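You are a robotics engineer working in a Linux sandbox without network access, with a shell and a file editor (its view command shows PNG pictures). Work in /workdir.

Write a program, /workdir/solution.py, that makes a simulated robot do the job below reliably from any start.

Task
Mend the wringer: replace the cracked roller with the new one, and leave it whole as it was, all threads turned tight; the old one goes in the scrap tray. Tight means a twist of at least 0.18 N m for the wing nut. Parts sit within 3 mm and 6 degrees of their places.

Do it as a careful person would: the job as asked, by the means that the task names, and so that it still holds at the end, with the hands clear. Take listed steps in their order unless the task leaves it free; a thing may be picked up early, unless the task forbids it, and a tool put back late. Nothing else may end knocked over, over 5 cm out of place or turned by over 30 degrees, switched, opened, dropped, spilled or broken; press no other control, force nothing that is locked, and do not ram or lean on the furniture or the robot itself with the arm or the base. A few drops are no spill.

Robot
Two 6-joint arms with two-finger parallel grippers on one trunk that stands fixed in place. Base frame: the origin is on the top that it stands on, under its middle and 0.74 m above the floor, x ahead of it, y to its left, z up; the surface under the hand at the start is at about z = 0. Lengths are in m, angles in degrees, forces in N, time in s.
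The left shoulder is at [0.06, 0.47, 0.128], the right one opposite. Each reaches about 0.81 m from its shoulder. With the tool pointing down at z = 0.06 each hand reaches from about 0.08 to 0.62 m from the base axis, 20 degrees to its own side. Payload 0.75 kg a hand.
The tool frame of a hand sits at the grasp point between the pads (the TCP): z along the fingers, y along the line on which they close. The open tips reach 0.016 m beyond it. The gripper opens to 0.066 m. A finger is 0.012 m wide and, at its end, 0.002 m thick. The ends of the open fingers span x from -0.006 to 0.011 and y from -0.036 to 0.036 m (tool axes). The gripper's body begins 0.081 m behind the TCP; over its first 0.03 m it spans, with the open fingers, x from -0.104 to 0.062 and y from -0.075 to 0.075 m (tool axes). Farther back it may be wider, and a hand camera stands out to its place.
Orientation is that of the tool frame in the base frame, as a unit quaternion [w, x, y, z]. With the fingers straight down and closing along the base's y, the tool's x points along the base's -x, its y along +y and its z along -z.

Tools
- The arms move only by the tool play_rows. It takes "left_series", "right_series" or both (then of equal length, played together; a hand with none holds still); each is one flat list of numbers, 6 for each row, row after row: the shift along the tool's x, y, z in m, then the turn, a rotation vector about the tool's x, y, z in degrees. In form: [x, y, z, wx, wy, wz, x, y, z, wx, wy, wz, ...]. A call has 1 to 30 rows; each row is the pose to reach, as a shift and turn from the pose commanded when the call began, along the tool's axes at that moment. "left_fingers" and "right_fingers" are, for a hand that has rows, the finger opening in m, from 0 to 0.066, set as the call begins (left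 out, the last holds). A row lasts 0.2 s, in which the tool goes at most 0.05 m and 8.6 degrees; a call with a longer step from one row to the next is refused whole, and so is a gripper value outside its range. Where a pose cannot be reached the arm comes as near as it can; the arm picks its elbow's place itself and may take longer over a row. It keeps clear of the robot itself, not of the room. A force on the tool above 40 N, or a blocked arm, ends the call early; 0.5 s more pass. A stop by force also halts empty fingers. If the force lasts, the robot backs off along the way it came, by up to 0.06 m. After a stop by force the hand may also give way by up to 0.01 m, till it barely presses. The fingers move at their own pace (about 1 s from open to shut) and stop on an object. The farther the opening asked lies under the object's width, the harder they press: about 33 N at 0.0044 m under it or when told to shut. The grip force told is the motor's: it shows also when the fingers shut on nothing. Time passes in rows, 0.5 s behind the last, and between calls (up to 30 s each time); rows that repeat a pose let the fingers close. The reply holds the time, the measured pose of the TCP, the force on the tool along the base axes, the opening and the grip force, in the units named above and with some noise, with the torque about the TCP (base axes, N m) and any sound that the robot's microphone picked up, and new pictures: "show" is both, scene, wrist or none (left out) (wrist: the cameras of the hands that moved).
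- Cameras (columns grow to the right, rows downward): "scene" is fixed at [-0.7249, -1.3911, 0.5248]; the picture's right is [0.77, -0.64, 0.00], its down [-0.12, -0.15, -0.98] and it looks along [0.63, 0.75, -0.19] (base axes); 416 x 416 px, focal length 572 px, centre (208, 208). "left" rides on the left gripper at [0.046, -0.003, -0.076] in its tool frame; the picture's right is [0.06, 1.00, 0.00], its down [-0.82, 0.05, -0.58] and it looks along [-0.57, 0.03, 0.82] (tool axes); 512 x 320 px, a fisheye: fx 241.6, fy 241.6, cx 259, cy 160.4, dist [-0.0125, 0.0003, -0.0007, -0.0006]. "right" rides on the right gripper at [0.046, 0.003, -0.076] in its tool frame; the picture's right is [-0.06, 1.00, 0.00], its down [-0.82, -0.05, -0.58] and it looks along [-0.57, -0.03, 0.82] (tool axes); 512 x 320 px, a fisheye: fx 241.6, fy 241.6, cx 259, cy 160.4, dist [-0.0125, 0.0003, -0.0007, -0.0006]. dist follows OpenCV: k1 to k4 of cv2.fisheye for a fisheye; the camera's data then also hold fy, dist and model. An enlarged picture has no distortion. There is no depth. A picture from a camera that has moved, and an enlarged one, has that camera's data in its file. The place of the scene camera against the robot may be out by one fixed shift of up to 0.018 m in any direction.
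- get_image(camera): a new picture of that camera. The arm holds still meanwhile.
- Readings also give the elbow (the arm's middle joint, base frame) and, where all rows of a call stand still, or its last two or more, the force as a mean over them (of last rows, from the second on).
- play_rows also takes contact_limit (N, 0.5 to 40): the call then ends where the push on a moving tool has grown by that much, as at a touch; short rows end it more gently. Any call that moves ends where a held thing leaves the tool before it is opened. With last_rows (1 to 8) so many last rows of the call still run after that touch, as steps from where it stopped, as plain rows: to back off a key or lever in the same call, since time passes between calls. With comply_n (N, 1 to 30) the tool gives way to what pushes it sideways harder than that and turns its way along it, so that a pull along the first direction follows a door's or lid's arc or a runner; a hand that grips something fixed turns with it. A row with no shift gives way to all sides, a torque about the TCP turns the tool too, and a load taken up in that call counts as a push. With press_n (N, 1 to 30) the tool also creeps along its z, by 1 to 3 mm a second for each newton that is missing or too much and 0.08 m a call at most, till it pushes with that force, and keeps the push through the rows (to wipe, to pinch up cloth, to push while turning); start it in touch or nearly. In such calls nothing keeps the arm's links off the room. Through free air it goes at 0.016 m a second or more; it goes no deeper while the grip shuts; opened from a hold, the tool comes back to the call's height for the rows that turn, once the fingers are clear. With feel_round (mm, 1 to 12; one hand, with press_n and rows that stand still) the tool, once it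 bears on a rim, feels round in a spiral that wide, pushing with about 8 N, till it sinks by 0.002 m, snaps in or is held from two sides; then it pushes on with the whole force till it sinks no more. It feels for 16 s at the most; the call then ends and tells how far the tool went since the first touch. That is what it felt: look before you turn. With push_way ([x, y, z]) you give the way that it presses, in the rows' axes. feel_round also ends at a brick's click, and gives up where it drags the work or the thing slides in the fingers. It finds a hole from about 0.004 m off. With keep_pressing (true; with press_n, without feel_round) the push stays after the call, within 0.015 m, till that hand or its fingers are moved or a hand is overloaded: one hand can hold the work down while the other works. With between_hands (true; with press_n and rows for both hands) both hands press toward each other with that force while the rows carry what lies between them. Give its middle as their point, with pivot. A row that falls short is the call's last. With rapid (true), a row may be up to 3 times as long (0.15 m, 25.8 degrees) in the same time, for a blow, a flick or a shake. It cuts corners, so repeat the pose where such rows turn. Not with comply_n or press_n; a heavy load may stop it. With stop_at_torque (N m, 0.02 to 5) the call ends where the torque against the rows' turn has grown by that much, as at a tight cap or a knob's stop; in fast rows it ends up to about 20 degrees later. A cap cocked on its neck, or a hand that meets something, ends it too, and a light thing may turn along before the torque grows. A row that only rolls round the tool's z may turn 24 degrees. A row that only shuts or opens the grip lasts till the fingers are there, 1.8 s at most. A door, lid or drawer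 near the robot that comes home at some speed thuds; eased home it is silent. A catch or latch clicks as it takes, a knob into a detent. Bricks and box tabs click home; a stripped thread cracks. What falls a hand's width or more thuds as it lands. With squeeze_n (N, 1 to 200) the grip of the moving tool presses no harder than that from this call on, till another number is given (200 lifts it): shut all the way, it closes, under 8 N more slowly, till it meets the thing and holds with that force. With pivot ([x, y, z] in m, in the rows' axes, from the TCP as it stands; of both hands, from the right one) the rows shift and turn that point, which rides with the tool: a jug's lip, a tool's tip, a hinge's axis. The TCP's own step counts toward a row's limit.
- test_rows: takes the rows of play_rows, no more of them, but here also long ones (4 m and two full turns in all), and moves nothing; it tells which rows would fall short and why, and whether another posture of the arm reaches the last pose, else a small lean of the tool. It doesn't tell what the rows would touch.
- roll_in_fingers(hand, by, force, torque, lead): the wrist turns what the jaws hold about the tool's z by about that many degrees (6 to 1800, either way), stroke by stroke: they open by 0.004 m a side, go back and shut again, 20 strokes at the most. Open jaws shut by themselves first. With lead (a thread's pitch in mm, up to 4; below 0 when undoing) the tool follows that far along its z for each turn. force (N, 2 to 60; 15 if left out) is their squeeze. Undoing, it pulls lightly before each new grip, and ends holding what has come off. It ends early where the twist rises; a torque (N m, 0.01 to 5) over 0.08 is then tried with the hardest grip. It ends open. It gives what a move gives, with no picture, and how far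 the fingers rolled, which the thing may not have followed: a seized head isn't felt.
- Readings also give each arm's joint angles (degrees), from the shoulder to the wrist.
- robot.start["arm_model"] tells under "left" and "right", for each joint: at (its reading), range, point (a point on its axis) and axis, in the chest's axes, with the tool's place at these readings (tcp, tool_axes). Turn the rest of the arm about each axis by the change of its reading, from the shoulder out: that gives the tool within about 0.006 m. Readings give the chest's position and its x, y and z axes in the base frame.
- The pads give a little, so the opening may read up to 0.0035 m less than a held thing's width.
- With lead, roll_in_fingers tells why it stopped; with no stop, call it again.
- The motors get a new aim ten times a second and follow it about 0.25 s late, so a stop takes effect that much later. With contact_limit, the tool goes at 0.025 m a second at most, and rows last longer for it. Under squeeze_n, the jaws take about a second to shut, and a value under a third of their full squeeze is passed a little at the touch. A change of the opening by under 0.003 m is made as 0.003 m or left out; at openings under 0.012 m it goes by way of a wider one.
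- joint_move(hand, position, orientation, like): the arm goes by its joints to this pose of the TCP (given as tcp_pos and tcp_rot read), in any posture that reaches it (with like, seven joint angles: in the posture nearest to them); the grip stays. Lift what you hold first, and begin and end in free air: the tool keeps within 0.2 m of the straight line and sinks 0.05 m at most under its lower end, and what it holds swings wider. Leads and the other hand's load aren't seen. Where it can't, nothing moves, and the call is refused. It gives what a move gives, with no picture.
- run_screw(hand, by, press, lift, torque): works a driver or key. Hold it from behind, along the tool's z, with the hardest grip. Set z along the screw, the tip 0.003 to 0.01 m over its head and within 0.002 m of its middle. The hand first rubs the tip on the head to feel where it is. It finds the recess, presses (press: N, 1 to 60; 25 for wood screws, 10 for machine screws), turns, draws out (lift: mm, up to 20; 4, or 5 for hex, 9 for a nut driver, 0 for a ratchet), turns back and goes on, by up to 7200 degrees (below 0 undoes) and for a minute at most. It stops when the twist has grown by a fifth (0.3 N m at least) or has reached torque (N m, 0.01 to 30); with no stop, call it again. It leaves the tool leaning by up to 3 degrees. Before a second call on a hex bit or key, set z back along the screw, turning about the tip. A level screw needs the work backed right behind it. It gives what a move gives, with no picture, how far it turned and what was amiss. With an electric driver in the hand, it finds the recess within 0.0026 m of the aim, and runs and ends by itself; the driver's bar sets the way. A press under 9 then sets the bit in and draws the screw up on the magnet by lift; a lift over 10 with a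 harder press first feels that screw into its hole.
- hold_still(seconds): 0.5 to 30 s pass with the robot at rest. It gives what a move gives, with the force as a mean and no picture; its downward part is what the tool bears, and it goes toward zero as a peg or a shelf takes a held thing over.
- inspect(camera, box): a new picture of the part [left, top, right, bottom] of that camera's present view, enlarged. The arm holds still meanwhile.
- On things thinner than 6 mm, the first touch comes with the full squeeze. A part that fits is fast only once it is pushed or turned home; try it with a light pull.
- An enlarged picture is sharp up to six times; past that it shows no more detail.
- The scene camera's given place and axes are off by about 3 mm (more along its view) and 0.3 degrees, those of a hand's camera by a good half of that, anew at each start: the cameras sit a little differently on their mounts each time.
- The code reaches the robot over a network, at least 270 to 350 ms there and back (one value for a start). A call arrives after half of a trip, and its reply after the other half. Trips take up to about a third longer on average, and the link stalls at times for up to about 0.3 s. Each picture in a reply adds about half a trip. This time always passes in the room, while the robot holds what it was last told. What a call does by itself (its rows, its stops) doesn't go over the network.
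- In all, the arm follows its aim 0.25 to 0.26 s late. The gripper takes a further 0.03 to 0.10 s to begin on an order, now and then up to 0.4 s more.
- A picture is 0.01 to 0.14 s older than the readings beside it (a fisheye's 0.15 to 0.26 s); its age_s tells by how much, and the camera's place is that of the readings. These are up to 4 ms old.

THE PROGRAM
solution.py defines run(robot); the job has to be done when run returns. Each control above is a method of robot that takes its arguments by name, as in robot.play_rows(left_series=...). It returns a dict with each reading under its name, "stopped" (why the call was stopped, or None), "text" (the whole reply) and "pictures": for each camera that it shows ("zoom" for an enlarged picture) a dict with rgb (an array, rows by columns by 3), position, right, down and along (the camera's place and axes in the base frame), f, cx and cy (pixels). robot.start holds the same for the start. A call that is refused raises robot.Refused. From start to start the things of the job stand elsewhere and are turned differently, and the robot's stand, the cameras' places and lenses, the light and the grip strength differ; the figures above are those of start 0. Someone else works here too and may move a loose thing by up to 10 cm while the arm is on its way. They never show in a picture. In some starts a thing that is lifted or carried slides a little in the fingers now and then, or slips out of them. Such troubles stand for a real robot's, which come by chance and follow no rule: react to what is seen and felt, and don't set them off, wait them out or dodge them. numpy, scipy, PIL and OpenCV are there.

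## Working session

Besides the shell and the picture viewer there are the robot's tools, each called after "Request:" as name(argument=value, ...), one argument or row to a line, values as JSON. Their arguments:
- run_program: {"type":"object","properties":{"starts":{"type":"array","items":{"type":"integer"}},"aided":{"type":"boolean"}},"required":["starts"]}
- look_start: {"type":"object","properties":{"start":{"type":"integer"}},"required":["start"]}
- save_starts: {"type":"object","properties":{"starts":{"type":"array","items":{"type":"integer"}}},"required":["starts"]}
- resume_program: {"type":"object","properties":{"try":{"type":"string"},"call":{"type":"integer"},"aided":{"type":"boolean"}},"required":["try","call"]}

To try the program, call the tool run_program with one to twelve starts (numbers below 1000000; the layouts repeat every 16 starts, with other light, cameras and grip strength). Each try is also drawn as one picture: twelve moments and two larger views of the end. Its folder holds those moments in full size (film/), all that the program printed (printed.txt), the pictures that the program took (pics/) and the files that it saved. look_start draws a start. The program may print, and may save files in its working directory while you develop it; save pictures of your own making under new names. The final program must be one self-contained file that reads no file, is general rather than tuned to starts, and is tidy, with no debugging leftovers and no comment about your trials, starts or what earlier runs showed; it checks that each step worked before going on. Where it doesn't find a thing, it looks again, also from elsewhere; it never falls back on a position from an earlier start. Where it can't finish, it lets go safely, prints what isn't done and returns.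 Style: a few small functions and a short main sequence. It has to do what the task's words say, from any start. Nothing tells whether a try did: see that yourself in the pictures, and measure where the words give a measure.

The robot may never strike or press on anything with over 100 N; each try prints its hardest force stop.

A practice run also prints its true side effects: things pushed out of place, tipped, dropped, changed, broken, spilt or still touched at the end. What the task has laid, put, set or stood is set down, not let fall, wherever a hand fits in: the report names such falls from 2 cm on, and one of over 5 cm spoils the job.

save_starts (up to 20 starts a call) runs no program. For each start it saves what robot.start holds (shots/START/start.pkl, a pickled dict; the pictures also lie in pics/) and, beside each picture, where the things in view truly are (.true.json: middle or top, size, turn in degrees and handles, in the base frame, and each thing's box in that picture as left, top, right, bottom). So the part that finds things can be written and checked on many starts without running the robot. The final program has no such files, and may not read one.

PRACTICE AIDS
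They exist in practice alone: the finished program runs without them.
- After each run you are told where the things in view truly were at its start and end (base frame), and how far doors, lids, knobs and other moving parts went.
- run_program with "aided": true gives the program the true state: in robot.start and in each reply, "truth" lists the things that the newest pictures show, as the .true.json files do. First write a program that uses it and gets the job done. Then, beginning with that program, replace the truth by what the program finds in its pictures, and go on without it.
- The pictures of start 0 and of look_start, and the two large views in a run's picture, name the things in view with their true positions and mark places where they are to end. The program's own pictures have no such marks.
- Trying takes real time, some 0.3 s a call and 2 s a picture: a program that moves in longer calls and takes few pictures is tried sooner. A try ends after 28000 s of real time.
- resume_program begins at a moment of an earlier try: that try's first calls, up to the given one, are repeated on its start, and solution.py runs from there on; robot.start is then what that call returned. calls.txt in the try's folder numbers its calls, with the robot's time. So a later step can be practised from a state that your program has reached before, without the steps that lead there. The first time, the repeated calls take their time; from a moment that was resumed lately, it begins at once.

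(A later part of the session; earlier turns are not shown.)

Request:
run_program(
  starts=[4002,4012,4013,4014,4015,4016,4017,4018,4019,4020,4021,4022],
)

```text
start 4002: the program ran to its end; ended at 2101 s after 1013 calls; force stops 0; side effects: none; picture: runs/046_start4002/film.png
truly, at the start (base frame, m): new roller middle [0.285, 0.117, 0.028], turned -135.0 degrees; pressure bar middle [0.31, -0.11, 0.165], turned -90.0 degrees; sprung bearing middle [0.31, 0.021, 0.13], turned -90.0 degrees; wing nut middle [0.31, 0.05, 0.184], turned -90.0 degrees; wing nut middle [0.31, -0.27, 0.184], turned -90.0 degrees; cracked roller middle [0.31, -0.11, 0.102], turned -90.0 degrees; scrap top [0.36, -0.44, 0.004], turned -90.0 degrees; wringer handwheel middle [0.31, -0.14, 0.057], turned to 0.0 degrees (shut 0.0, open 360.0); wringer leaflet middle [0.535, -0.097, 0.133], turned -84.0 degrees; roller cradle middle [0.317, 0.201, 0.021], turned 6.0 degrees; scrap tray middle [0.36, -0.44, 0.015], turned -90.0 degrees
truly, at the end (base frame, m): new roller middle [0.31, -0.109, 0.102], turned -90.0 degrees; pressure bar middle [0.311, -0.111, 0.165], turned -90.0 degrees; sprung bearing middle [0.31, 0.022, 0.13], turned -89.0 degrees; wing nut middle [0.31, 0.05, 0.184], turned 5.0 degrees; wing nut middle [0.31, -0.27, 0.184], turned -60.0 degrees; cracked roller middle [0.365, -0.439, 0.027], turned 180.0 degrees; scrap top [0.36, -0.44, 0.004], turned -90.0 degrees; scrap tray middle [0.36, -0.44, 0.015], turned -90.0 degrees; wringer handwheel middle [0.31, -0.14, 0.057], turned to 0.0 degrees (shut 0.0, open 360.0); roller cradle middle [0.317, 0.201, 0.021], turned 6.0 degrees; wringer leaflet middle [0.535, -0.097, 0.133],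 turned -84.0 degrees
truly, parts that move: wringer handwheel turns from 0 (shut) to 360 (open) degrees: 0 at the start, 0 to 0 on the way, 0 at the end
done: finding the things
done: taking off the left wing nut
done: taking off the right wing nut
done: taking out the pressure bar
done: taking out the left bearing
done: taking out the right bearing
done: scrapping the cracked roller
done: putting in the new roller
done: putting in the left bearing
the right bearing did not go home
the right bearing did not go home
done: putting in the right bearing
the pressure bar has slipped out of the fingers
done: putting in the pressure bar
the thread did not take the left wing nut
the thread did not take the left wing nut
the thread did not take the left wing nut
the thread did not take the left wing nut
the thread did not take the left wing nut
done: screwing on the left wing nut
done: screwing on the right wing nut
done: tightening the left wing nut
done: tightening the right wing nut
done: checking the work

start 4012: the program ran to its end; ended at 1808 s after 882 calls; force stops 0; side effects: none; picture: runs/046_start4012/film.png
truly, at the start (base frame, m): new roller middle [0.204, 0.224, 0.031], turned -15.0 degrees; pressure bar middle [0.31, -0.06, 0.165], turned -90.0 degrees; sprung bearing middle [0.31, 0.071, 0.13], turned -90.0 degrees; sprung bearing middle [0.31, -0.192, 0.13], turned -90.0 degrees; wing nut middle [0.31, 0.1, 0.184], turned -90.0 degrees; wing nut middle [0.31, -0.22, 0.184], turned -90.0 degrees; cracked roller middle [0.31, -0.06, 0.102], turned -90.0 degrees; scrap top [0.36, -0.39, 0.004], turned -90.0 degrees; wringer handwheel middle [0.31, -0.09, 0.057], turned to 0.0 degrees (shut 0.0, open 360.0); wringer leaflet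 middle [0.512, -0.072, 0.133], turned -83.0 degrees; roller cradle middle [0.259, 0.221, 0.021], turned 10.0 degrees
truly, at the end (base frame, m): new roller middle [0.31, -0.061, 0.102], turned -90.0 degrees; pressure bar middle [0.309, -0.059, 0.165], turned -90.0 degrees; sprung bearing middle [0.31, 0.072, 0.13], turned -90.0 degrees; sprung bearing middle [0.31, -0.192, 0.13], turned -89.0 degrees; wing nut middle [0.31, 0.1, 0.184], turned -148.0 degrees; wing nut middle [0.31, -0.22, 0.184], turned 110.0 degrees; cracked roller middle [0.362, -0.389, 0.027], turned -180.0 degrees; scrap top [0.361, -0.39, 0.004], turned -90.0 degrees; scrap tray middle [0.361, -0.39, 0.015], turned -90.0 degrees; roller cradle middle [0.259, 0.221, 0.021], turned 10.0 degrees; wringer handwheel middle [0.31, -0.09, 0.057], turned to 0.0 degrees (shut 0.0, open 360.0); wringer leaflet middle [0.512, -0.072, 0.133], turned -83.0 degrees
truly, parts that move: wringer handwheel turns from 0 (shut) to 360 (open) degrees: 0 at the start, 0 to 0 on the way, 0 at the end
done: finding the things
done: taking off the left wing nut
done: taking off the right wing nut
done: taking out the pressure bar
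done: taking out the left bearing
done: taking out the right bearing
done: scrapping the cracked roller
done: putting in the new roller
done: putting in the left bearing
done: putting in the right bearing
done: putting in the pressure bar
done: screwing on the left wing nut
the right wing nut did not go home
done: screwing on the right wing nut
done: tightening the left wing nut
done: tightening the right wing nut
done: checking the work

start 4013: the program ran to its end; ended at 1727 s after 856 calls; force stops 0; side effects: none; picture: runs/046_start4013/film.png
truly, at the start (base frame, m): new roller middle [0.268, 0.16, 0.023], turned 4.0 degrees; pressure bar middle [0.31, -0.06, 0.165], turned -90.0 degrees; sprung bearing middle [0.31, 0.071, 0.13], turned -90.0 degrees; sprung bearing middle [0.31, -0.192, 0.13], turned -90.0 degrees; wing nut middle [0.31, 0.1, 0.184], turned -90.0 degrees; wing nut middle [0.31, -0.22, 0.184], turned -90.0 degrees; cracked roller middle [0.31, -0.06, 0.102], turned -90.0 degrees; scrap top [0.36, -0.39, 0.004], turned -90.0 degrees; wringer handwheel middle [0.31, -0.09, 0.057], turned to 0.0 degrees (shut 0.0, open 360.0); wringer leaflet middle [0.528, -0.101, 0.133], turned -95.0 degrees; roller cradle middle [0.336, 0.234, 0.021], turned -7.0 degrees
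truly, at the end (base frame, m): new roller middle [0.31, -0.059, 0.102], turned -90.0 degrees; pressure bar middle [0.31, -0.059, 0.165], turned -90.0 degrees; sprung bearing middle [0.31, 0.072, 0.13], turned -90.0 degrees; sprung bearing middle [0.31, -0.192, 0.13], turned -91.0 degrees; wing nut middle [0.31, 0.1, 0.184], turned 29.0 degrees; wing nut middle [0.31, -0.22, 0.184], turned 125.0 degrees; cracked roller middle [0.363, -0.388, 0.027], turned -179.0 degrees; scrap top [0.361, -0.39, 0.004], turned -90.0 degrees; scrap tray middle [0.361, -0.39, 0.015], turned -90.0 degrees; roller cradle middle [0.336, 0.234, 0.021], turned -7.0 degrees; wringer handwheel middle [0.31, -0.09, 0.057], turned to 0.0 degrees (shut 0.0, open 360.0); wringer leaflet middle [0.528, -0.101, 0.133], turned -95.0 degrees
truly, parts that move: wringer handwheel turns from 0 (shut) to 360 (open) degrees: 0 at the start, 0 to 0 on the way, 0 at the end
done: finding the things
done: taking off the left wing nut
done: taking off the right wing nut
done: taking out the pressure bar
done: taking out the left bearing
done: taking out the right bearing
done: scrapping the cracked roller
done: putting in the new roller
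done: putting in the left bearing
done: putting in the right bearing
done: putting in the pressure bar
done: screwing on the left wing nut
done: screwing on the right wing nut
done: tightening the left wing nut
done: tightening the right wing nut
done: checking the work

start 4014: the program ran to its end; ended at 1695 s after 834 calls; force stops 0; side effects: none; picture: runs/046_start4014/film.png
truly, at the start (base frame, m): new roller middle [0.2, 0.159, 0.027], turned -141.0 degrees; pressure bar middle [0.31, -0.01, 0.165], turned -90.0 degrees; sprung bearing middle [0.31, 0.122, 0.13], turned -90.0 degrees; sprung bearing middle [0.31, -0.142, 0.13], turned -90.0 degrees; wing nut middle [0.31, 0.15, 0.184], turned -90.0 degrees; wing nut middle [0.31, -0.17, 0.184], turned -90.0 degrees; cracked roller middle [0.31, -0.01, 0.102], turned -90.0 degrees; scrap top [0.36, -0.34, 0.004], turned -90.0 degrees; wringer handwheel middle [0.31, -0.04, 0.057], turned to 0.0 degrees (shut 0.0, open 360.0); scrap tray middle [0.36, -0.34, 0.015], turned -90.0 degrees; roller cradle middle [0.249, 0.254, 0.021], turned 5.0 degrees; wringer leaflet middle [0.565, -0.018, 0.133], turned -103.0 degrees
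truly, at the end (base frame, m): new roller middle [0.31, -0.009, 0.102], turned -90.0 degrees; pressure bar middle [0.311, -0.009, 0.165], turned -90.0 degrees; sprung bearing middle [0.31, 0.122, 0.13], turned -90.0 degrees; sprung bearing middle [0.31, -0.141, 0.13], turned -89.0 degrees; wing nut middle [0.31, 0.15, 0.184], turned -149.0 degrees; wing nut middle [0.31, -0.17, 0.184], turned -45.0 degrees; cracked roller middle [0.36, -0.342, 0.027], turned 180.0 degrees; scrap top [0.36, -0.34, 0.004], turned -90.0 degrees; scrap tray middle [0.36, -0.34, 0.015], turned -90.0 degrees; roller cradle middle [0.249, 0.254, 0.021], turned 5.0 degrees; wringer handwheel middle [0.31, -0.04, 0.057], turned to 0.0 degrees (shut 0.0, open 360.0)
truly, parts that move: wringer handwheel turns from 0 (shut) to 360 (open) degrees: 0 at the start, 0 to 0 on the way, 0 at the end
done: finding the things
done: taking off the left wing nut
done: taking off the right wing nut
done: taking out the pressure bar
done: taking out the left bearing
done: taking out the right bearing
done: scrapping the cracked roller
done: putting in the new roller
done: putting in the left bearing
done: putting in the right bearing
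done: putting in the pressure bar
done: screwing on the left wing nut
done: screwing on the right wing nut
done: tightening the left wing nut
done: tightening the right wing nut
done: checking the work

start 4015: the program ran to its end; ended at 1957 s after 936 calls; force stops 0; side effects: none; picture: runs/046_start4015/film.png
truly, at the start (base frame, m): new roller middle [0.137, 0.283, 0.031], turned 33.0 degrees; pressure bar middle [0.26, 0.09, 0.165], turned -90.0 degrees; sprung bearing middle [0.26, 0.222, 0.13], turned -90.0 degrees; sprung bearing middle [0.26, -0.042, 0.13], turned -90.0 degrees; wing nut middle [0.26, 0.25, 0.184], turned -90.0 degrees; wing nut middle [0.26, -0.07, 0.184], turned -90.0 degrees; cracked roller middle [0.26, 0.09, 0.102], turned -90.0 degrees; scrap top [0.31, -0.24, 0.004], turned -90.0 degrees; roller cradle middle [0.199, 0.312, 0.021], turned 2.0 degrees; scrap tray middle [0.31, -0.24, 0.015], turned -90.0 degrees
truly, at the end (base frame, m): new roller middle [0.26, 0.089, 0.102], turned -90.0 degrees; pressure bar middle [0.26, 0.09, 0.165], turned -90.0 degrees; sprung bearing middle [0.261, 0.222, 0.13], turned -90.0 degrees; sprung bearing middle [0.26, -0.042, 0.13], turned -89.0 degrees; wing nut middle [0.26, 0.25, 0.184], turned 37.0 degrees; wing nut middle [0.26, -0.07, 0.184], turned -33.0 degrees; cracked roller middle [0.311, -0.239, 0.027], turned 180.0 degrees; scrap top [0.311, -0.239, 0.004], turned -90.0 degrees; roller cradle middle [0.198, 0.312, 0.021], turned 2.0 degrees; scrap tray middle [0.311, -0.239, 0.015], turned -90.0 degrees; wringer handwheel middle [0.26, 0.06, 0.057], turned to 0.0 degrees (shut 0.0, open 360.0); wringer leaflet middle [0.482, 0.083, 0.133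], turned -91.0 degrees
truly, parts that move: wringer handwheel turns from 0 (shut) to 360 (open) degrees: 0 at the start, 0 to 0 on the way, 0 at the end
done: finding the things
done: taking off the left wing nut
done: taking off the right wing nut
done: taking out the pressure bar
the left bearing has slipped out of the fingers
no hand can move the left bearing
the left bearing is not where it was
no hand can move the left bearing
the left bearing did not stay where it was put
the left bearing did not stay where it was put
done: taking out the left bearing
done: taking out the right bearing
done: scrapping the cracked roller
done: putting in the new roller
done: putting in the left bearing
done: putting in the right bearing
done: putting in the pressure bar
done: screwing on the left wing nut
done: screwing on the right wing nut
done: tightening the left wing nut
done: tightening the right wing nut
done: checking the work

start 4016: the program ran to its end; ended at 1719 s after 832 calls; force stops 0; side effects: none; picture: runs/046_start4016/film.png
truly, at the start (base frame, m): new roller middle [0.311, 0.174, 0.028], turned 35.0 degrees; pressure bar middle [0.31, -0.06, 0.165], turned -90.0 degrees; sprung bearing middle [0.31, 0.071, 0.13], turned -90.0 degrees; sprung bearing middle [0.31, -0.192, 0.13], turned -90.0 degrees; wing nut middle [0.31, 0.1, 0.184], turned -90.0 degrees; wing nut middle [0.31, -0.22, 0.184], turned -90.0 degrees; cracked roller middle [0.31, -0.06, 0.102], turned -90.0 degrees; scrap top [0.36, -0.39, 0.004], turned -90.0 degrees; wringer handwheel middle [0.31, -0.09, 0.057], turned to 0.0 degrees (shut 0.0, open 360.0); roller cradle middle [0.379, 0.241, 0.021], turned 1.0 degrees; wringer leaflet middle [0.587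, -0.032, 0.133], turned -95.0 degrees; scrap tray middle [0.36, -0.39, 0.015], turned -90.0 degrees
truly, at the end (base frame, m): new roller middle [0.311, -0.058, 0.102], turned 90.0 degrees; pressure bar middle [0.309, -0.06, 0.165], turned -90.0 degrees; sprung bearing middle [0.309, 0.072, 0.13], turned -90.0 degrees; sprung bearing middle [0.31, -0.192, 0.13], turned -90.0 degrees; wing nut middle [0.31, 0.1, 0.184], turned -149.0 degrees; wing nut middle [0.31, -0.22, 0.184], turned -52.0 degrees; cracked roller middle [0.362, -0.389, 0.027], turned 0.0 degrees; scrap top [0.361, -0.39, 0.004], turned -90.0 degrees; scrap tray middle [0.361, -0.39, 0.015], turned -90.0 degrees; roller cradle middle [0.378, 0.241, 0.021], turned 1.0 degrees; wringer handwheel middle [0.31, -0.09, 0.057], turned to 0.0 degrees (shut 0.0, open 360.0)
truly, parts that move: wringer handwheel turns from 0 (shut) to 360 (open) degrees: 0 at the start, 0 to 0 on the way, 0 at the end
done: finding the things
done: taking off the left wing nut
done: taking off the right wing nut
done: taking out the pressure bar
done: taking out the left bearing
done: taking out the right bearing
done: scrapping the cracked roller
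done: putting in the new roller
done: putting in the left bearing
done: putting in the right bearing
done: putting in the pressure bar
done: screwing on the left wing nut
done: screwing on the right wing nut
done: tightening the left wing nut
done: tightening the right wing nut
done: checking the work

start 4017: the program ran to its end; ended at 1705 s after 860 calls; force stops 0; side effects: none; picture: runs/046_start4017/film.png
truly, at the start (base frame, m): new roller middle [0.244, 0.158, 0.023], turned -180.0 degrees; pressure bar middle [0.31, -0.06, 0.165], turned -90.0 degrees; sprung bearing middle [0.31, 0.071, 0.13], turned -90.0 degrees; sprung bearing middle [0.31, -0.192, 0.13], turned -90.0 degrees; wing nut middle [0.31, 0.1, 0.184], turned -90.0 degrees; wing nut middle [0.31, -0.22, 0.184], turned -90.0 degrees; cracked roller middle [0.31, -0.06, 0.102], turned -90.0 degrees; scrap top [0.36, -0.39, 0.004], turned -90.0 degrees; wringer handwheel middle [0.31, -0.09, 0.057], turned to 0.0 degrees (shut 0.0, open 360.0); roller cradle middle [0.35, 0.24, 0.021], turned 0.0 degrees; wringer leaflet middle [0.573, -0.055, 0.133], turned -93.0 degrees; scrap tray middle [0.36, -0.39, 0.015], turned -90.0 degrees
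truly, at the end (base frame, m): new roller middle [0.31, -0.06, 0.102], turned 90.0 degrees; pressure bar middle [0.31, -0.06, 0.165], turned -90.0 degrees; sprung bearing middle [0.31, 0.072, 0.13], turned -90.0 degrees; sprung bearing middle [0.31, -0.191, 0.13], turned -91.0 degrees; wing nut middle [0.31, 0.1, 0.184], turned -151.0 degrees; wing nut middle [0.31, -0.22, 0.184], turned 128.0 degrees; cracked roller middle [0.361, -0.389, 0.027], turned -180.0 degrees; scrap top [0.361, -0.39, 0.004], turned -90.0 degrees; scrap tray middle [0.361, -0.39, 0.015], turned -90.0 degrees; roller cradle middle [0.35, 0.24, 0.021], turned 0.0 degrees; wringer handwheel middle [0.31, -0.09, 0.057], turned to 0.0 degrees (shut 0.0, open 360.0)
truly, parts that move: wringer handwheel turns from 0 (shut) to 360 (open) degrees: 0 at the start, 0 to 0 on the way, 0 at the end
done: finding the things
done: taking off the left wing nut
done: taking off the right wing nut
done: taking out the pressure bar
done: taking out the left bearing
done: taking out the right bearing
done: scrapping the cracked roller
done: putting in the new roller
done: putting in the left bearing
done: putting in the right bearing
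done: putting in the pressure bar
done: screwing on the left wing nut
the right wing nut did not go home
done: screwing on the right wing nut
done: tightening the left wing nut
done: tightening the right wing nut
done: checking the work

start 4018: the program ran to its end; ended at 2093 s after 1011 calls; force stops 0; side effects: none; picture: runs/046_start4018/film.png
truly, at the start (base frame, m): new roller middle [0.285, 0.117, 0.028], turned -135.0 degrees; pressure bar middle [0.31, -0.11, 0.165], turned -90.0 degrees; sprung bearing middle [0.31, 0.021, 0.13], turned -90.0 degrees; sprung bearing middle [0.31, -0.242, 0.13], turned -90.0 degrees; wing nut middle [0.31, 0.05, 0.184], turned -90.0 degrees; wing nut middle [0.31, -0.27, 0.184], turned -90.0 degrees; cracked roller middle [0.31, -0.11, 0.102], turned -90.0 degrees; scrap top [0.36, -0.44, 0.004], turned -90.0 degrees; wringer handwheel middle [0.31, -0.14, 0.057], turned to 0.0 degrees (shut 0.0, open 360.0); wringer leaflet middle [0.535, -0.097, 0.133], turned -84.0 degrees; scrap tray middle [0.36, -0.44, 0.015], turned -90.0 degrees; roller cradle middle [0.317, 0.201, 0.021], turned 6.0 degrees
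truly, at the end (base frame, m): new roller middle [0.311, -0.108, 0.102], turned -90.0 degrees; pressure bar middle [0.311, -0.11, 0.165], turned -90.0 degrees; sprung bearing middle [0.309, 0.022, 0.13], turned -90.0 degrees; sprung bearing middle [0.31, -0.241, 0.13], turned -92.0 degrees; wing nut middle [0.31, 0.05, 0.184], turned -154.0 degrees; wing nut middle [0.31, -0.27, 0.184], turned -55.0 degrees; cracked roller middle [0.366, -0.437, 0.027], turned 180.0 degrees; scrap top [0.36, -0.439, 0.004], turned -90.0 degrees; scrap tray middle [0.36, -0.439, 0.015], turned -90.0 degrees; roller cradle middle [0.317, 0.201, 0.021], turned 6.0 degrees; wringer handwheel middle [0.31, -0.14, 0.057], turned to 0.0 degrees (shut 0.0, open 360.0); wringer leaflet middle [0.535, -0.097, 0.133], turned -84.0 degrees
truly, parts that move: wringer handwheel turns from 0 (shut) to 360 (open) degrees: 0 at the start, 0 to 0 on the way, 0 at the end
done: finding the things
done: taking off the left wing nut
done: taking off the right wing nut
done: taking out the pressure bar
done: taking out the left bearing
done: taking out the right bearing
done: scrapping the cracked roller
the new roller did not go home
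done: putting in the new roller
the left bearing did not go home
the left bearing did not go home
the left bearing did not go home
done: putting in the left bearing
done: putting in the right bearing
done: putting in the pressure bar
the left wing nut did not go home
the left wing nut did not go home
the left wing nut did not go home
the left wing nut did not go home
done: screwing on the left wing nut
done: screwing on the right wing nut
done: tightening the left wing nut
done: tightening the right wing nut
done: checking the work

start 4019: the program ran to its end; ended at 1765 s after 836 calls; force stops 0; side effects: none; picture: runs/046_start4019/film.png
truly, at the start (base frame, m): new roller middle [0.259, 0.102, 0.023], turned -157.0 degrees; pressure bar middle [0.31, -0.11, 0.165], turned -90.0 degrees; sprung bearing middle [0.31, 0.021, 0.13], turned -90.0 degrees; wing nut middle [0.31, 0.05, 0.184], turned -90.0 degrees; wing nut middle [0.31, -0.27, 0.184], turned -90.0 degrees; cracked roller middle [0.31, -0.11, 0.102], turned -90.0 degrees; scrap top [0.36, -0.44, 0.004], turned -90.0 degrees; wringer handwheel middle [0.31, -0.14, 0.057], turned to 0.0 degrees (shut 0.0, open 360.0); wringer leaflet middle [0.583, -0.108, 0.133], turned -88.0 degrees; roller cradle middle [0.291, 0.218, 0.021], turned 21.0 degrees; scrap tray middle [0.36, -0.44, 0.015], turned -90.0 degrees
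truly, at the end (base frame, m): new roller middle [0.31, -0.109, 0.102], turned -90.0 degrees; pressure bar middle [0.311, -0.111, 0.165], turned -90.0 degrees; sprung bearing middle [0.31, 0.022, 0.13], turned -90.0 degrees; wing nut middle [0.31, 0.05, 0.184], turned 23.0 degrees; wing nut middle [0.31, -0.27, 0.184], turned -59.0 degrees; cracked roller middle [0.363, -0.44, 0.027], turned -180.0 degrees; scrap top [0.36, -0.44, 0.004], turned -90.0 degrees; scrap tray middle [0.36, -0.44, 0.015], turned -90.0 degrees; roller cradle middle [0.291, 0.218, 0.021], turned 21.0 degrees; wringer handwheel middle [0.31, -0.14, 0.057], turned to 0.0 degrees (shut 0.0, open 360.0)
truly, parts that move: wringer handwheel turns from 0 (shut) to 360 (open) degrees: 0 at the start, 0 to 0 on the way, 0 at the end
done: finding the things
done: taking off the left wing nut
done: taking off the right wing nut
done: taking out the pressure bar
done: taking out the left bearing
done: taking out the right bearing
done: scrapping the cracked roller
done: putting in the new roller
done: putting in the left bearing
done: putting in the right bearing
done: putting in the pressure bar
done: screwing on the left wing nut
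the right wing nut did not go home
done: screwing on the right wing nut
done: tightening the left wing nut
done: tightening the right wing nut
done: checking the work

start 4020: the program ran to its end; ended at 1684 s after 825 calls; force stops 0; side effects: none; picture: runs/046_start4020/film.png
truly, at the start (base frame, m): new roller middle [0.14, 0.133, 0.023], turned 45.0 degrees; pressure bar middle [0.26, -0.01, 0.165], turned -90.0 degrees; sprung bearing middle [0.26, 0.122, 0.13], turned -90.0 degrees; wing nut middle [0.26, 0.15, 0.184], turned -90.0 degrees; wing nut middle [0.26, -0.17, 0.184], turned -90.0 degrees; cracked roller middle [0.26, -0.01, 0.102], turned -90.0 degrees; scrap top [0.31, -0.34, 0.004], turned -90.0 degrees; wringer handwheel middle [0.26, -0.04, 0.057], turned to 0.0 degrees (shut 0.0, open 360.0); wringer leaflet middle [0.508, 0.092, 0.133], turned -79.0 degrees; scrap tray middle [0.31, -0.34, 0.015], turned -90.0 degrees; roller cradle middle [0.195, 0.255, 0.021], turned 15.0 degrees
truly, at the end (base frame, m): new roller middle [0.26, -0.01, 0.102], turned -90.0 degrees; pressure bar middle [0.261, -0.01, 0.165], turned -90.0 degrees; sprung bearing middle [0.26, 0.122, 0.13], turned -90.0 degrees; sprung bearing middle [0.26, -0.141, 0.13], turned -90.0 degrees; wing nut middle [0.26, 0.15, 0.184], turned -151.0 degrees; wing nut middle [0.26, -0.17, 0.184], turned 138.0 degrees; cracked roller middle [0.315, -0.338, 0.027], turned 0.0 degrees; scrap top [0.312, -0.339, 0.004], turned -90.0 degrees; scrap tray middle [0.312, -0.339, 0.015], turned -90.0 degrees; roller cradle middle [0.195, 0.255, 0.021], turned 15.0 degrees; wringer handwheel middle [0.26, -0.04, 0.057], turned to 0.0 degrees (shut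 0.0, open 360.0); wringer leaflet middle [0.508, 0.092, 0.133], turned -79.0 degrees
truly, parts that move: wringer handwheel turns from 0 (shut) to 360 (open) degrees: 0 at the start, 0 to 0 on the way, 0 at the end
done: finding the things
done: taking off the left wing nut
done: taking off the right wing nut
done: taking out the pressure bar
done: taking out the left bearing
done: taking out the right bearing
done: scrapping the cracked roller
done: putting in the new roller
done: putting in the left bearing
done: putting in the right bearing
done: putting in the pressure bar
done: screwing on the left wing nut
done: screwing on the right wing nut
done: tightening the left wing nut
done: tightening the right wing nut
done: checking the work

start 4021: the program ran to its end; ended at 1969 s after 956 calls; force stops 0; side effects: none; picture: runs/046_start4021/film.png
truly, at the start (base frame, m): new roller middle [0.396, 0.15, 0.028], turned -86.0 degrees; pressure bar middle [0.31, -0.06, 0.165], turned -90.0 degrees; sprung bearing middle [0.31, 0.071, 0.13], turned -90.0 degrees; sprung bearing middle [0.31, -0.192, 0.13], turned -90.0 degrees; wing nut middle [0.31, 0.1, 0.184], turned -90.0 degrees; wing nut middle [0.31, -0.22, 0.184], turned -90.0 degrees; cracked roller middle [0.31, -0.06, 0.102], turned -90.0 degrees; scrap top [0.36, -0.39, 0.004], turned -90.0 degrees; wringer handwheel middle [0.31, -0.09, 0.057], turned to 0.0 degrees (shut 0.0, open 360.0); roller cradle middle [0.35, 0.24, 0.021], turned 0.0 degrees; wringer leaflet middle [0.53, -0.088, 0.133], turned -85.0 degrees; scrap tray middle [0.36, -0.39, 0.015], turned -90.0 degrees
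truly, at the end (base frame, m): new roller middle [0.311, -0.058, 0.102], turned -90.0 degrees; pressure bar middle [0.309, -0.061, 0.165], turned -90.0 degrees; sprung bearing middle [0.31, 0.071, 0.13], turned -90.0 degrees; sprung bearing middle [0.31, -0.191, 0.13], turned -92.0 degrees; wing nut middle [0.31, 0.1, 0.184], turned -150.0 degrees; wing nut middle [0.31, -0.22, 0.184], turned 125.0 degrees; cracked roller middle [0.365, -0.389, 0.027], turned -179.0 degrees; scrap top [0.36, -0.39, 0.004], turned -90.0 degrees; scrap tray middle [0.36, -0.39, 0.015], turned -90.0 degrees; roller cradle middle [0.35, 0.24, 0.021], turned 0.0 degrees; wringer handwheel middle [0.31, -0.09, 0.057], turned to 0.0 degrees (shut 0.0, open 360.0)
truly, parts that move: wringer handwheel turns from 0 (shut) to 360 (open) degrees: 0 at the start, 0 to 0 on the way, 0 at the end
done: finding the things
done: taking off the left wing nut
done: taking off the right wing nut
done: taking out the pressure bar
done: taking out the left bearing
done: taking out the right bearing
done: scrapping the cracked roller
done: putting in the new roller
done: putting in the left bearing
the right bearing did not go home
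the right bearing did not go home
the right bearing did not go home
done: putting in the right bearing
done: putting in the pressure bar
the left wing nut did not go home
done: screwing on the left wing nut
the right wing nut did not go home
done: screwing on the right wing nut
done: tightening the left wing nut
done: tightening the right wing nut
done: checking the work

start 4022: the program ran to its end; ended at 1473 s after 655 calls; force stops 3, the hardest at 50 N; side effects: none; picture: runs/046_start4022/film.png
truly, at the start (base frame, m): new roller middle [0.228, 0.06, 0.023], turned 83.0 degrees; pressure bar middle [0.31, -0.06, 0.165], turned -90.0 degrees; wing nut middle [0.31, 0.1, 0.184], turned -90.0 degrees; wing nut middle [0.31, -0.22, 0.184], turned -90.0 degrees; cracked roller middle [0.31, -0.06, 0.102], turned -90.0 degrees; scrap top [0.36, -0.39, 0.004], turned -90.0 degrees; wringer handwheel middle [0.31, -0.09, 0.057], turned to 0.0 degrees (shut 0.0, open 360.0); wringer leaflet middle [0.586, -0.103, 0.133], turned -95.0 degrees; scrap tray middle [0.36, -0.39, 0.015], turned -90.0 degrees; roller cradle middle [0.35, 0.24, 0.021], turned 0.0 degrees
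truly, at the end (base frame, m): new roller middle [0.268, -0.138, 0.082], turned -15.0 degrees; pressure bar middle [0.392, -0.517, 0.008], turned 0.0 degrees; sprung bearing middle [0.151, 0.139, 0.026], turned -90.0 degrees; sprung bearing middle [0.193, -0.178, 0.026], turned -90.0 degrees; wing nut middle [0.151, 0.221, 0.011], turned -89.0 degrees; wing nut middle [0.192, -0.26, 0.011], turned -90.0 degrees; cracked roller middle [0.361, -0.388, 0.027], turned 180.0 degrees; scrap top [0.36, -0.39, 0.004], turned -90.0 degrees; scrap tray middle [0.36, -0.39, 0.015], turned -90.0 degrees; roller cradle middle [0.35, 0.24, 0.021], turned 0.0 degrees; wringer handwheel middle [0.31, -0.09, 0.057], turned to 343.8 degrees (shut 0.0, open 360.0)
truly, parts that move: wringer handwheel turns from 0 (shut) to 360 (open) degrees: 0 at the start, 0 to 343.8 on the way, 343.8 at the end
done: finding the things
done: taking off the left wing nut
done: taking off the right wing nut
done: taking out the pressure bar
done: taking out the left bearing
done: taking out the right bearing
done: scrapping the cracked roller
the right hand was stopped on its way
the right hand was stopped on its way
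the right hand was stopped on its way
the new roller has slipped out of the fingers
the new roller is nowhere to be seen; not done: putting in the new roller, putting in the left bearing, putting in the right bearing, putting in the pressure bar, screwing on the left wing nut, screwing on the right wing nut, tightening the left wing nut, tightening the right wing nut, checking the work
```

```bash
cd /workdir && cmp solution.py dev/old/final46.py && echo same; ls runs/046_start4022 | head -20; cat runs/046_start4022/printed.txt; wc -l runs/046_start4022/calls.txt; ls dev dev/src; wc -l dev/src/*
```

```text
same
calls.txt
film
film.png
pics
printed.txt
solution.py
done: finding the things
done: taking off the left wing nut
done: taking off the right wing nut
done: taking out the pressure bar
done: taking out the left bearing
done: taking out the right bearing
done: scrapping the cracked roller
the right hand was stopped on its way
the right hand was stopped on its way
the right hand was stopped on its way
the new roller has slipped out of the fingers
the new roller is nowhere to be seen; not done: putting in the new roller, putting in the left bearing, putting in the right bearing, putting in the pressure bar, screwing on the left wing nut, screwing on the right wing nut, tightening the left wing nut, tightening the right wing nut, checking the work
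655 runs/046_start4022/calls.txt
dev:
__pycache__
build.py
cases
dbg.py
drops.py
e1.py
e10.py
e11.py
e12.py
e13.py
e14.py
e15.py
e16.py
e17.py
e18.py
e19.py
e2.py
e20.py
e21.py
e22.py
e23.py
e24.py
e25.py
e26.py
e27.py
e3.py
e4.py
e5.py
e6.py
e7.py
e8.py
e9.py
ed.py
ev.sh
exp.py
exp17.py
exp18.py
final.py
hand.py
kin.py
lay.py
m.png
m_left.png
m_right.png
m_scene.png
meas.py
mock.py
model.py
mont.py
mv.py
nutfit.py
old
rec.py
refine.py
show.py
sol.py
src
stub_centre.py
stub_drop.py
stub_ends.py
stub_lift.py
stub_text.py
t1.py
t10.py
t11.py
t12.py
t13.py
t14.py
t15.py
t16.py
t17.py
t18.py
t19.py
t2.py
t20.py
t21.py
t22.py
t23.py
t24.py
t25.py
t26.py
t3.py
t30.py
t31.py
t32.py
t33.py
t34.py
t35.py
t36.py
t37.py
t38.py
t39.py
t4.py
t40.py
t41.py
t42.py
t43.py
t44.py
t45.py
t46.py
t47.py
t48.py
t49.py
t5.py
t50.py
t51.py
t52.py
t53.py
t54.py
t55.py
t56.py
t57.py
t58.py
t59.py
t6.py
t7.py
t8.py
t9.py
tr.py
truth.py
upto.py
vis.py

dev/src:
a_geometry.py
b_shapes.py
c_vision.py
d_arm.py
e_bench.py
f_moves.py
g_job.py
  104 dev/src/a_geometry.py
  180 dev/src/b_shapes.py
  246 dev/src/c_vision.py
  294 dev/src/d_arm.py
  206 dev/src/e_bench.py
  381 dev/src/f_moves.py
  281 dev/src/g_job.py
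 1692 total
```

View /workdir/runs/046_start4022/film.png

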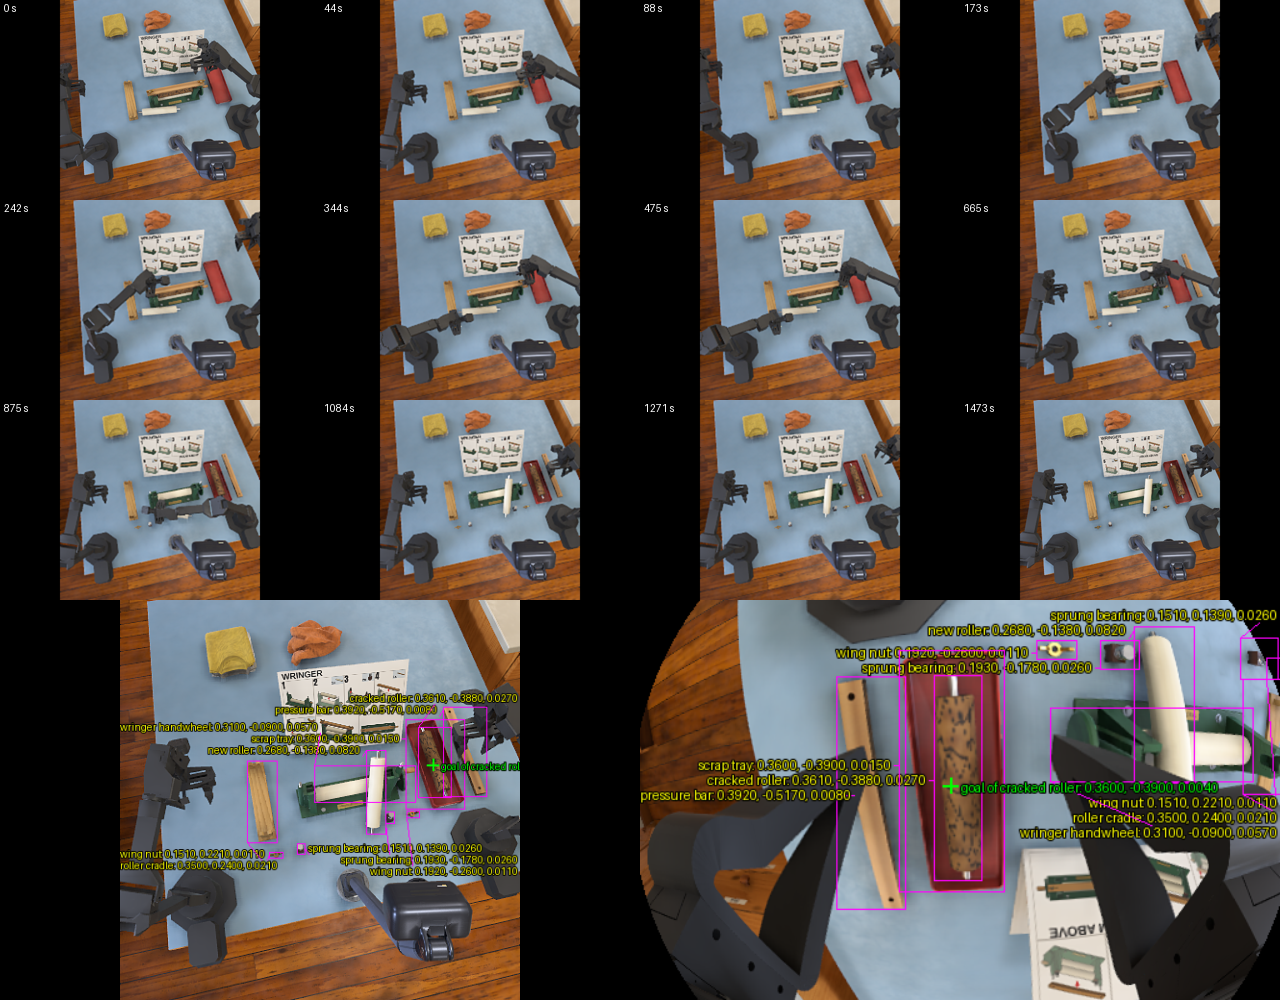

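```bash
cd /workdir && cmp solution.py runs/046_start4022/solution.py && echo "solution.py is the one that ran"; grep -n -i -E "stop|force|block|left the|slip|thud" runs/046_start4022/calls.txt | awk -F: '$1>470' | cut -c1-260 | head -20; echo ---; sed -n 505,560p runs/046_start4022/calls.txt | cut -c1-170; echo --- 4015; grep -n -i -E "thud|left the|slip" runs/046_start4015/calls.txt | cut -c1-220 | head; echo --- 4002; grep -n -i -E "thud|left the|slip" runs/046_start4002/calls.txt | cut -c1-220 | head; ls runs/046_start4022/film
```

```text
solution.py is the one that ran
---
505 1102.1 s play_rows
506 1102.5 s get_image
507 1112.8 s play_rows
508 1117.6 s play_rows
509 1118.0 s get_image
510 1122.6 s play_rows
511 1123.0 s get_image
512 1126.8 s play_rows
513 1127.1 s get_image
514 1129.9 s play_rows
515 1130.2 s get_image
516 1133.8 s play_rows
517 1134.2 s get_image
518 1137.5 s play_rows
519 1137.8 s get_image
520 1143.3 s play_rows
521 1143.7 s get_image
522 1146.4 s play_rows
523 1146.8 s get_image
524 1150.6 s play_rows
525 1151.0 s get_image
526 1154.2 s play_rows
527 1154.6 s get_image
528 1165.8 s play_rows
529 1169.8 s play_rows
530 1170.1 s get_image
531 1174.9 s play_rows
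532 1175.3 s get_image
533 1179.3 s play_rows
534 1179.7 s get_image
535 1182.5 s play_rows
536 1182.8 s get_image
537 1186.5 s play_rows
538 1186.8 s get_image
539 1190.0 s play_rows
540 1190.4 s get_image
541 1195.3 s play_rows
542 1195.8 s get_image
543 1198.5 s play_rows
544 1198.9 s get_image
545 1202.7 s play_rows
546 1203.1 s get_image
547 1206.4 s play_rows
548 1206.8 s get_image
549 1217.6 s play_rows
550 1222.8 s play_rows
551 1223.1 s get_image
552 1227.6 s play_rows
553 1228.0 s get_image
554 1231.6 s play_rows
555 1232.0 s get_image
556 1234.8 s play_rows
557 1235.2 s get_image
558 1238.8 s play_rows
559 1239.2 s get_image
560 1242.4 s play_rows
--- 4015
--- 4002
00_0s.png
01_44s.png
02_88s.png
03_173s.png
04_242s.png
05_344s.png
06_475s.png
07_665s.png
08_875s.png
09_1084s.png
10_1271s.png
11_1473s.png
```

View /workdir/runs/046_start4019/film.png

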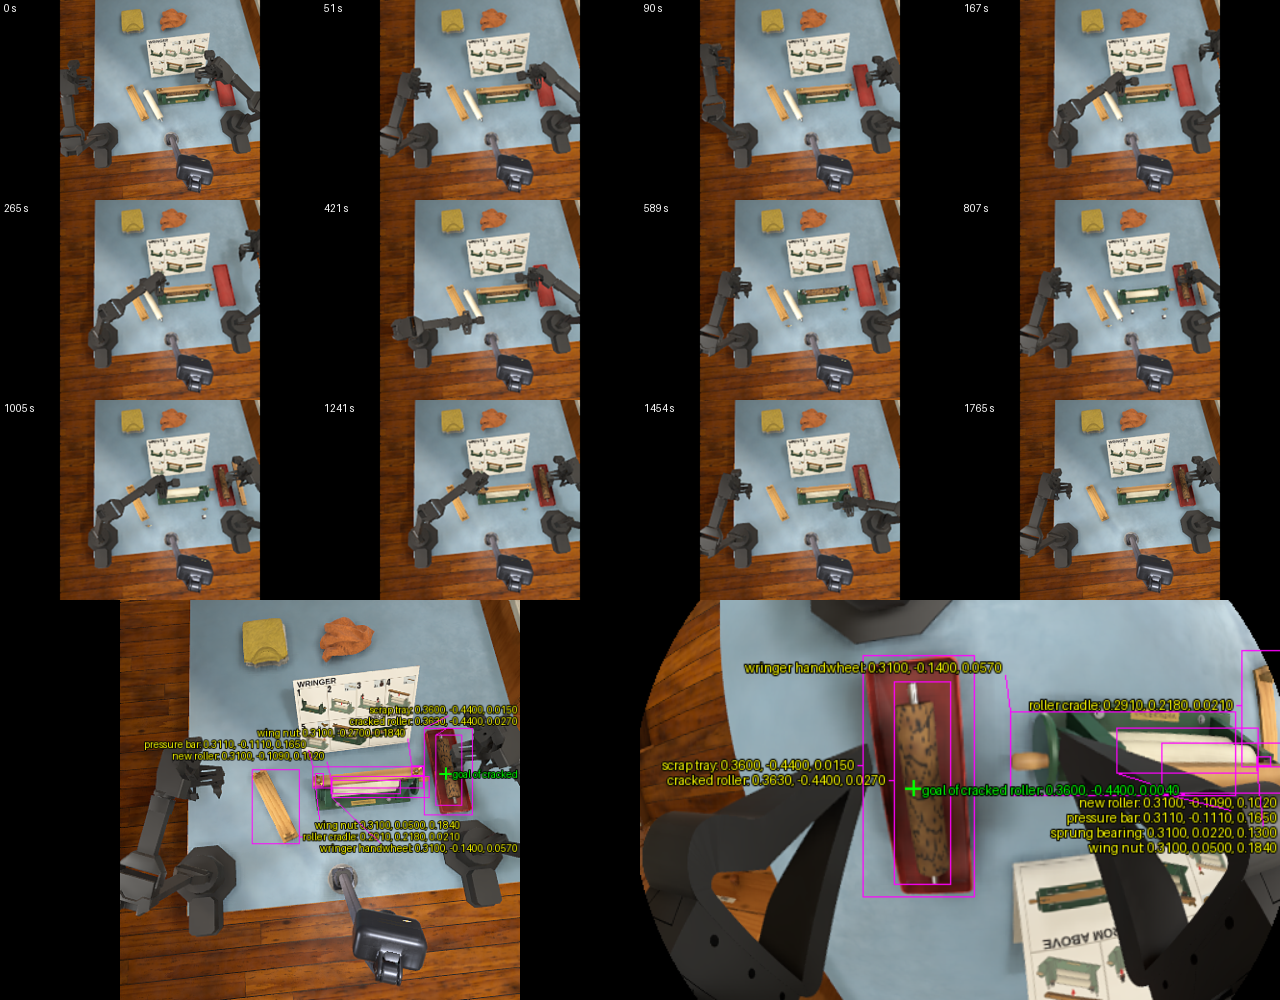

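View /workdir/runs/046_start4002/film.png

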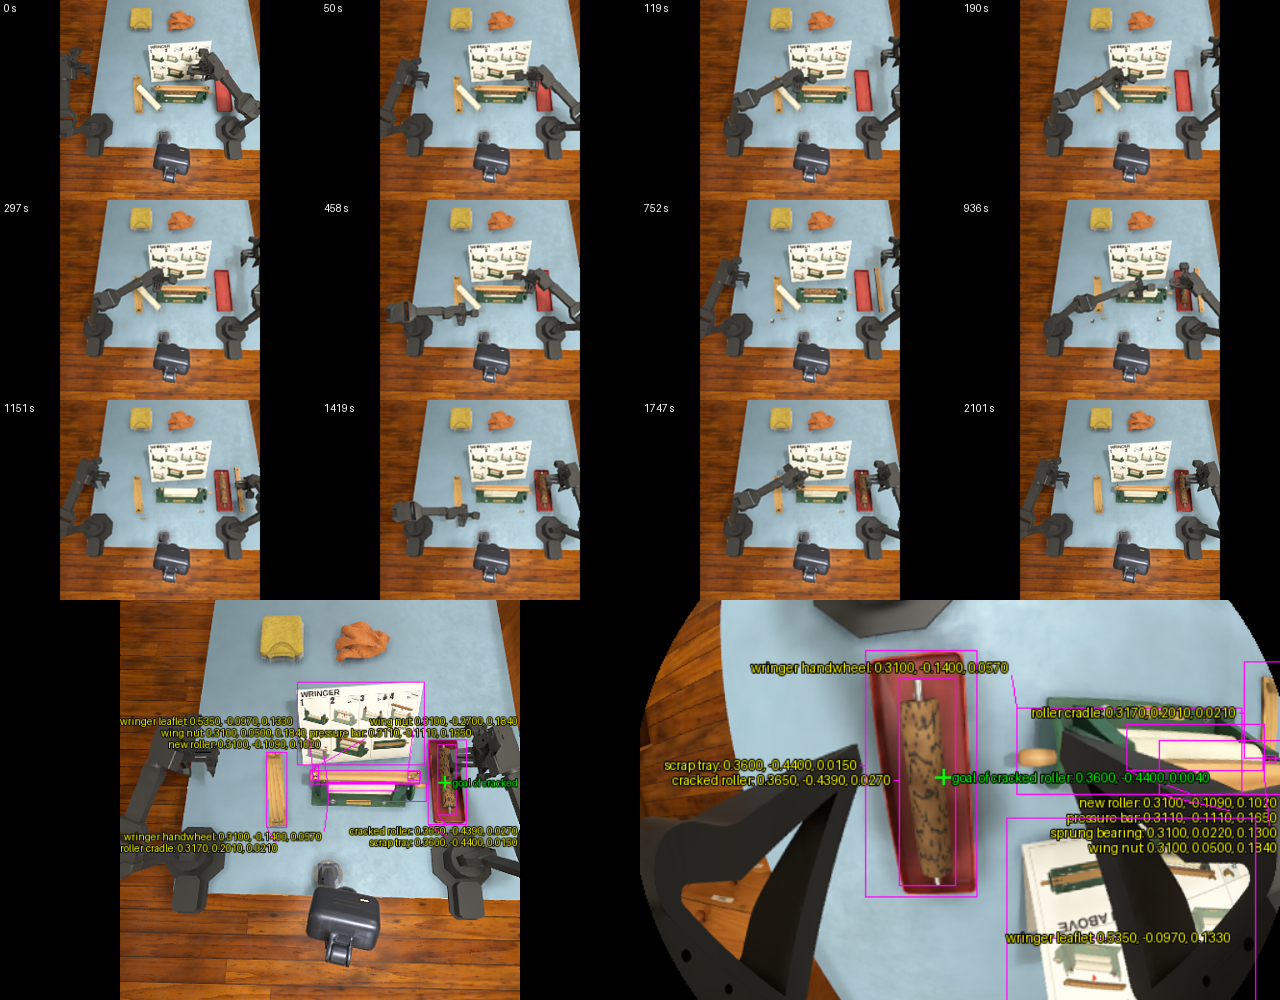

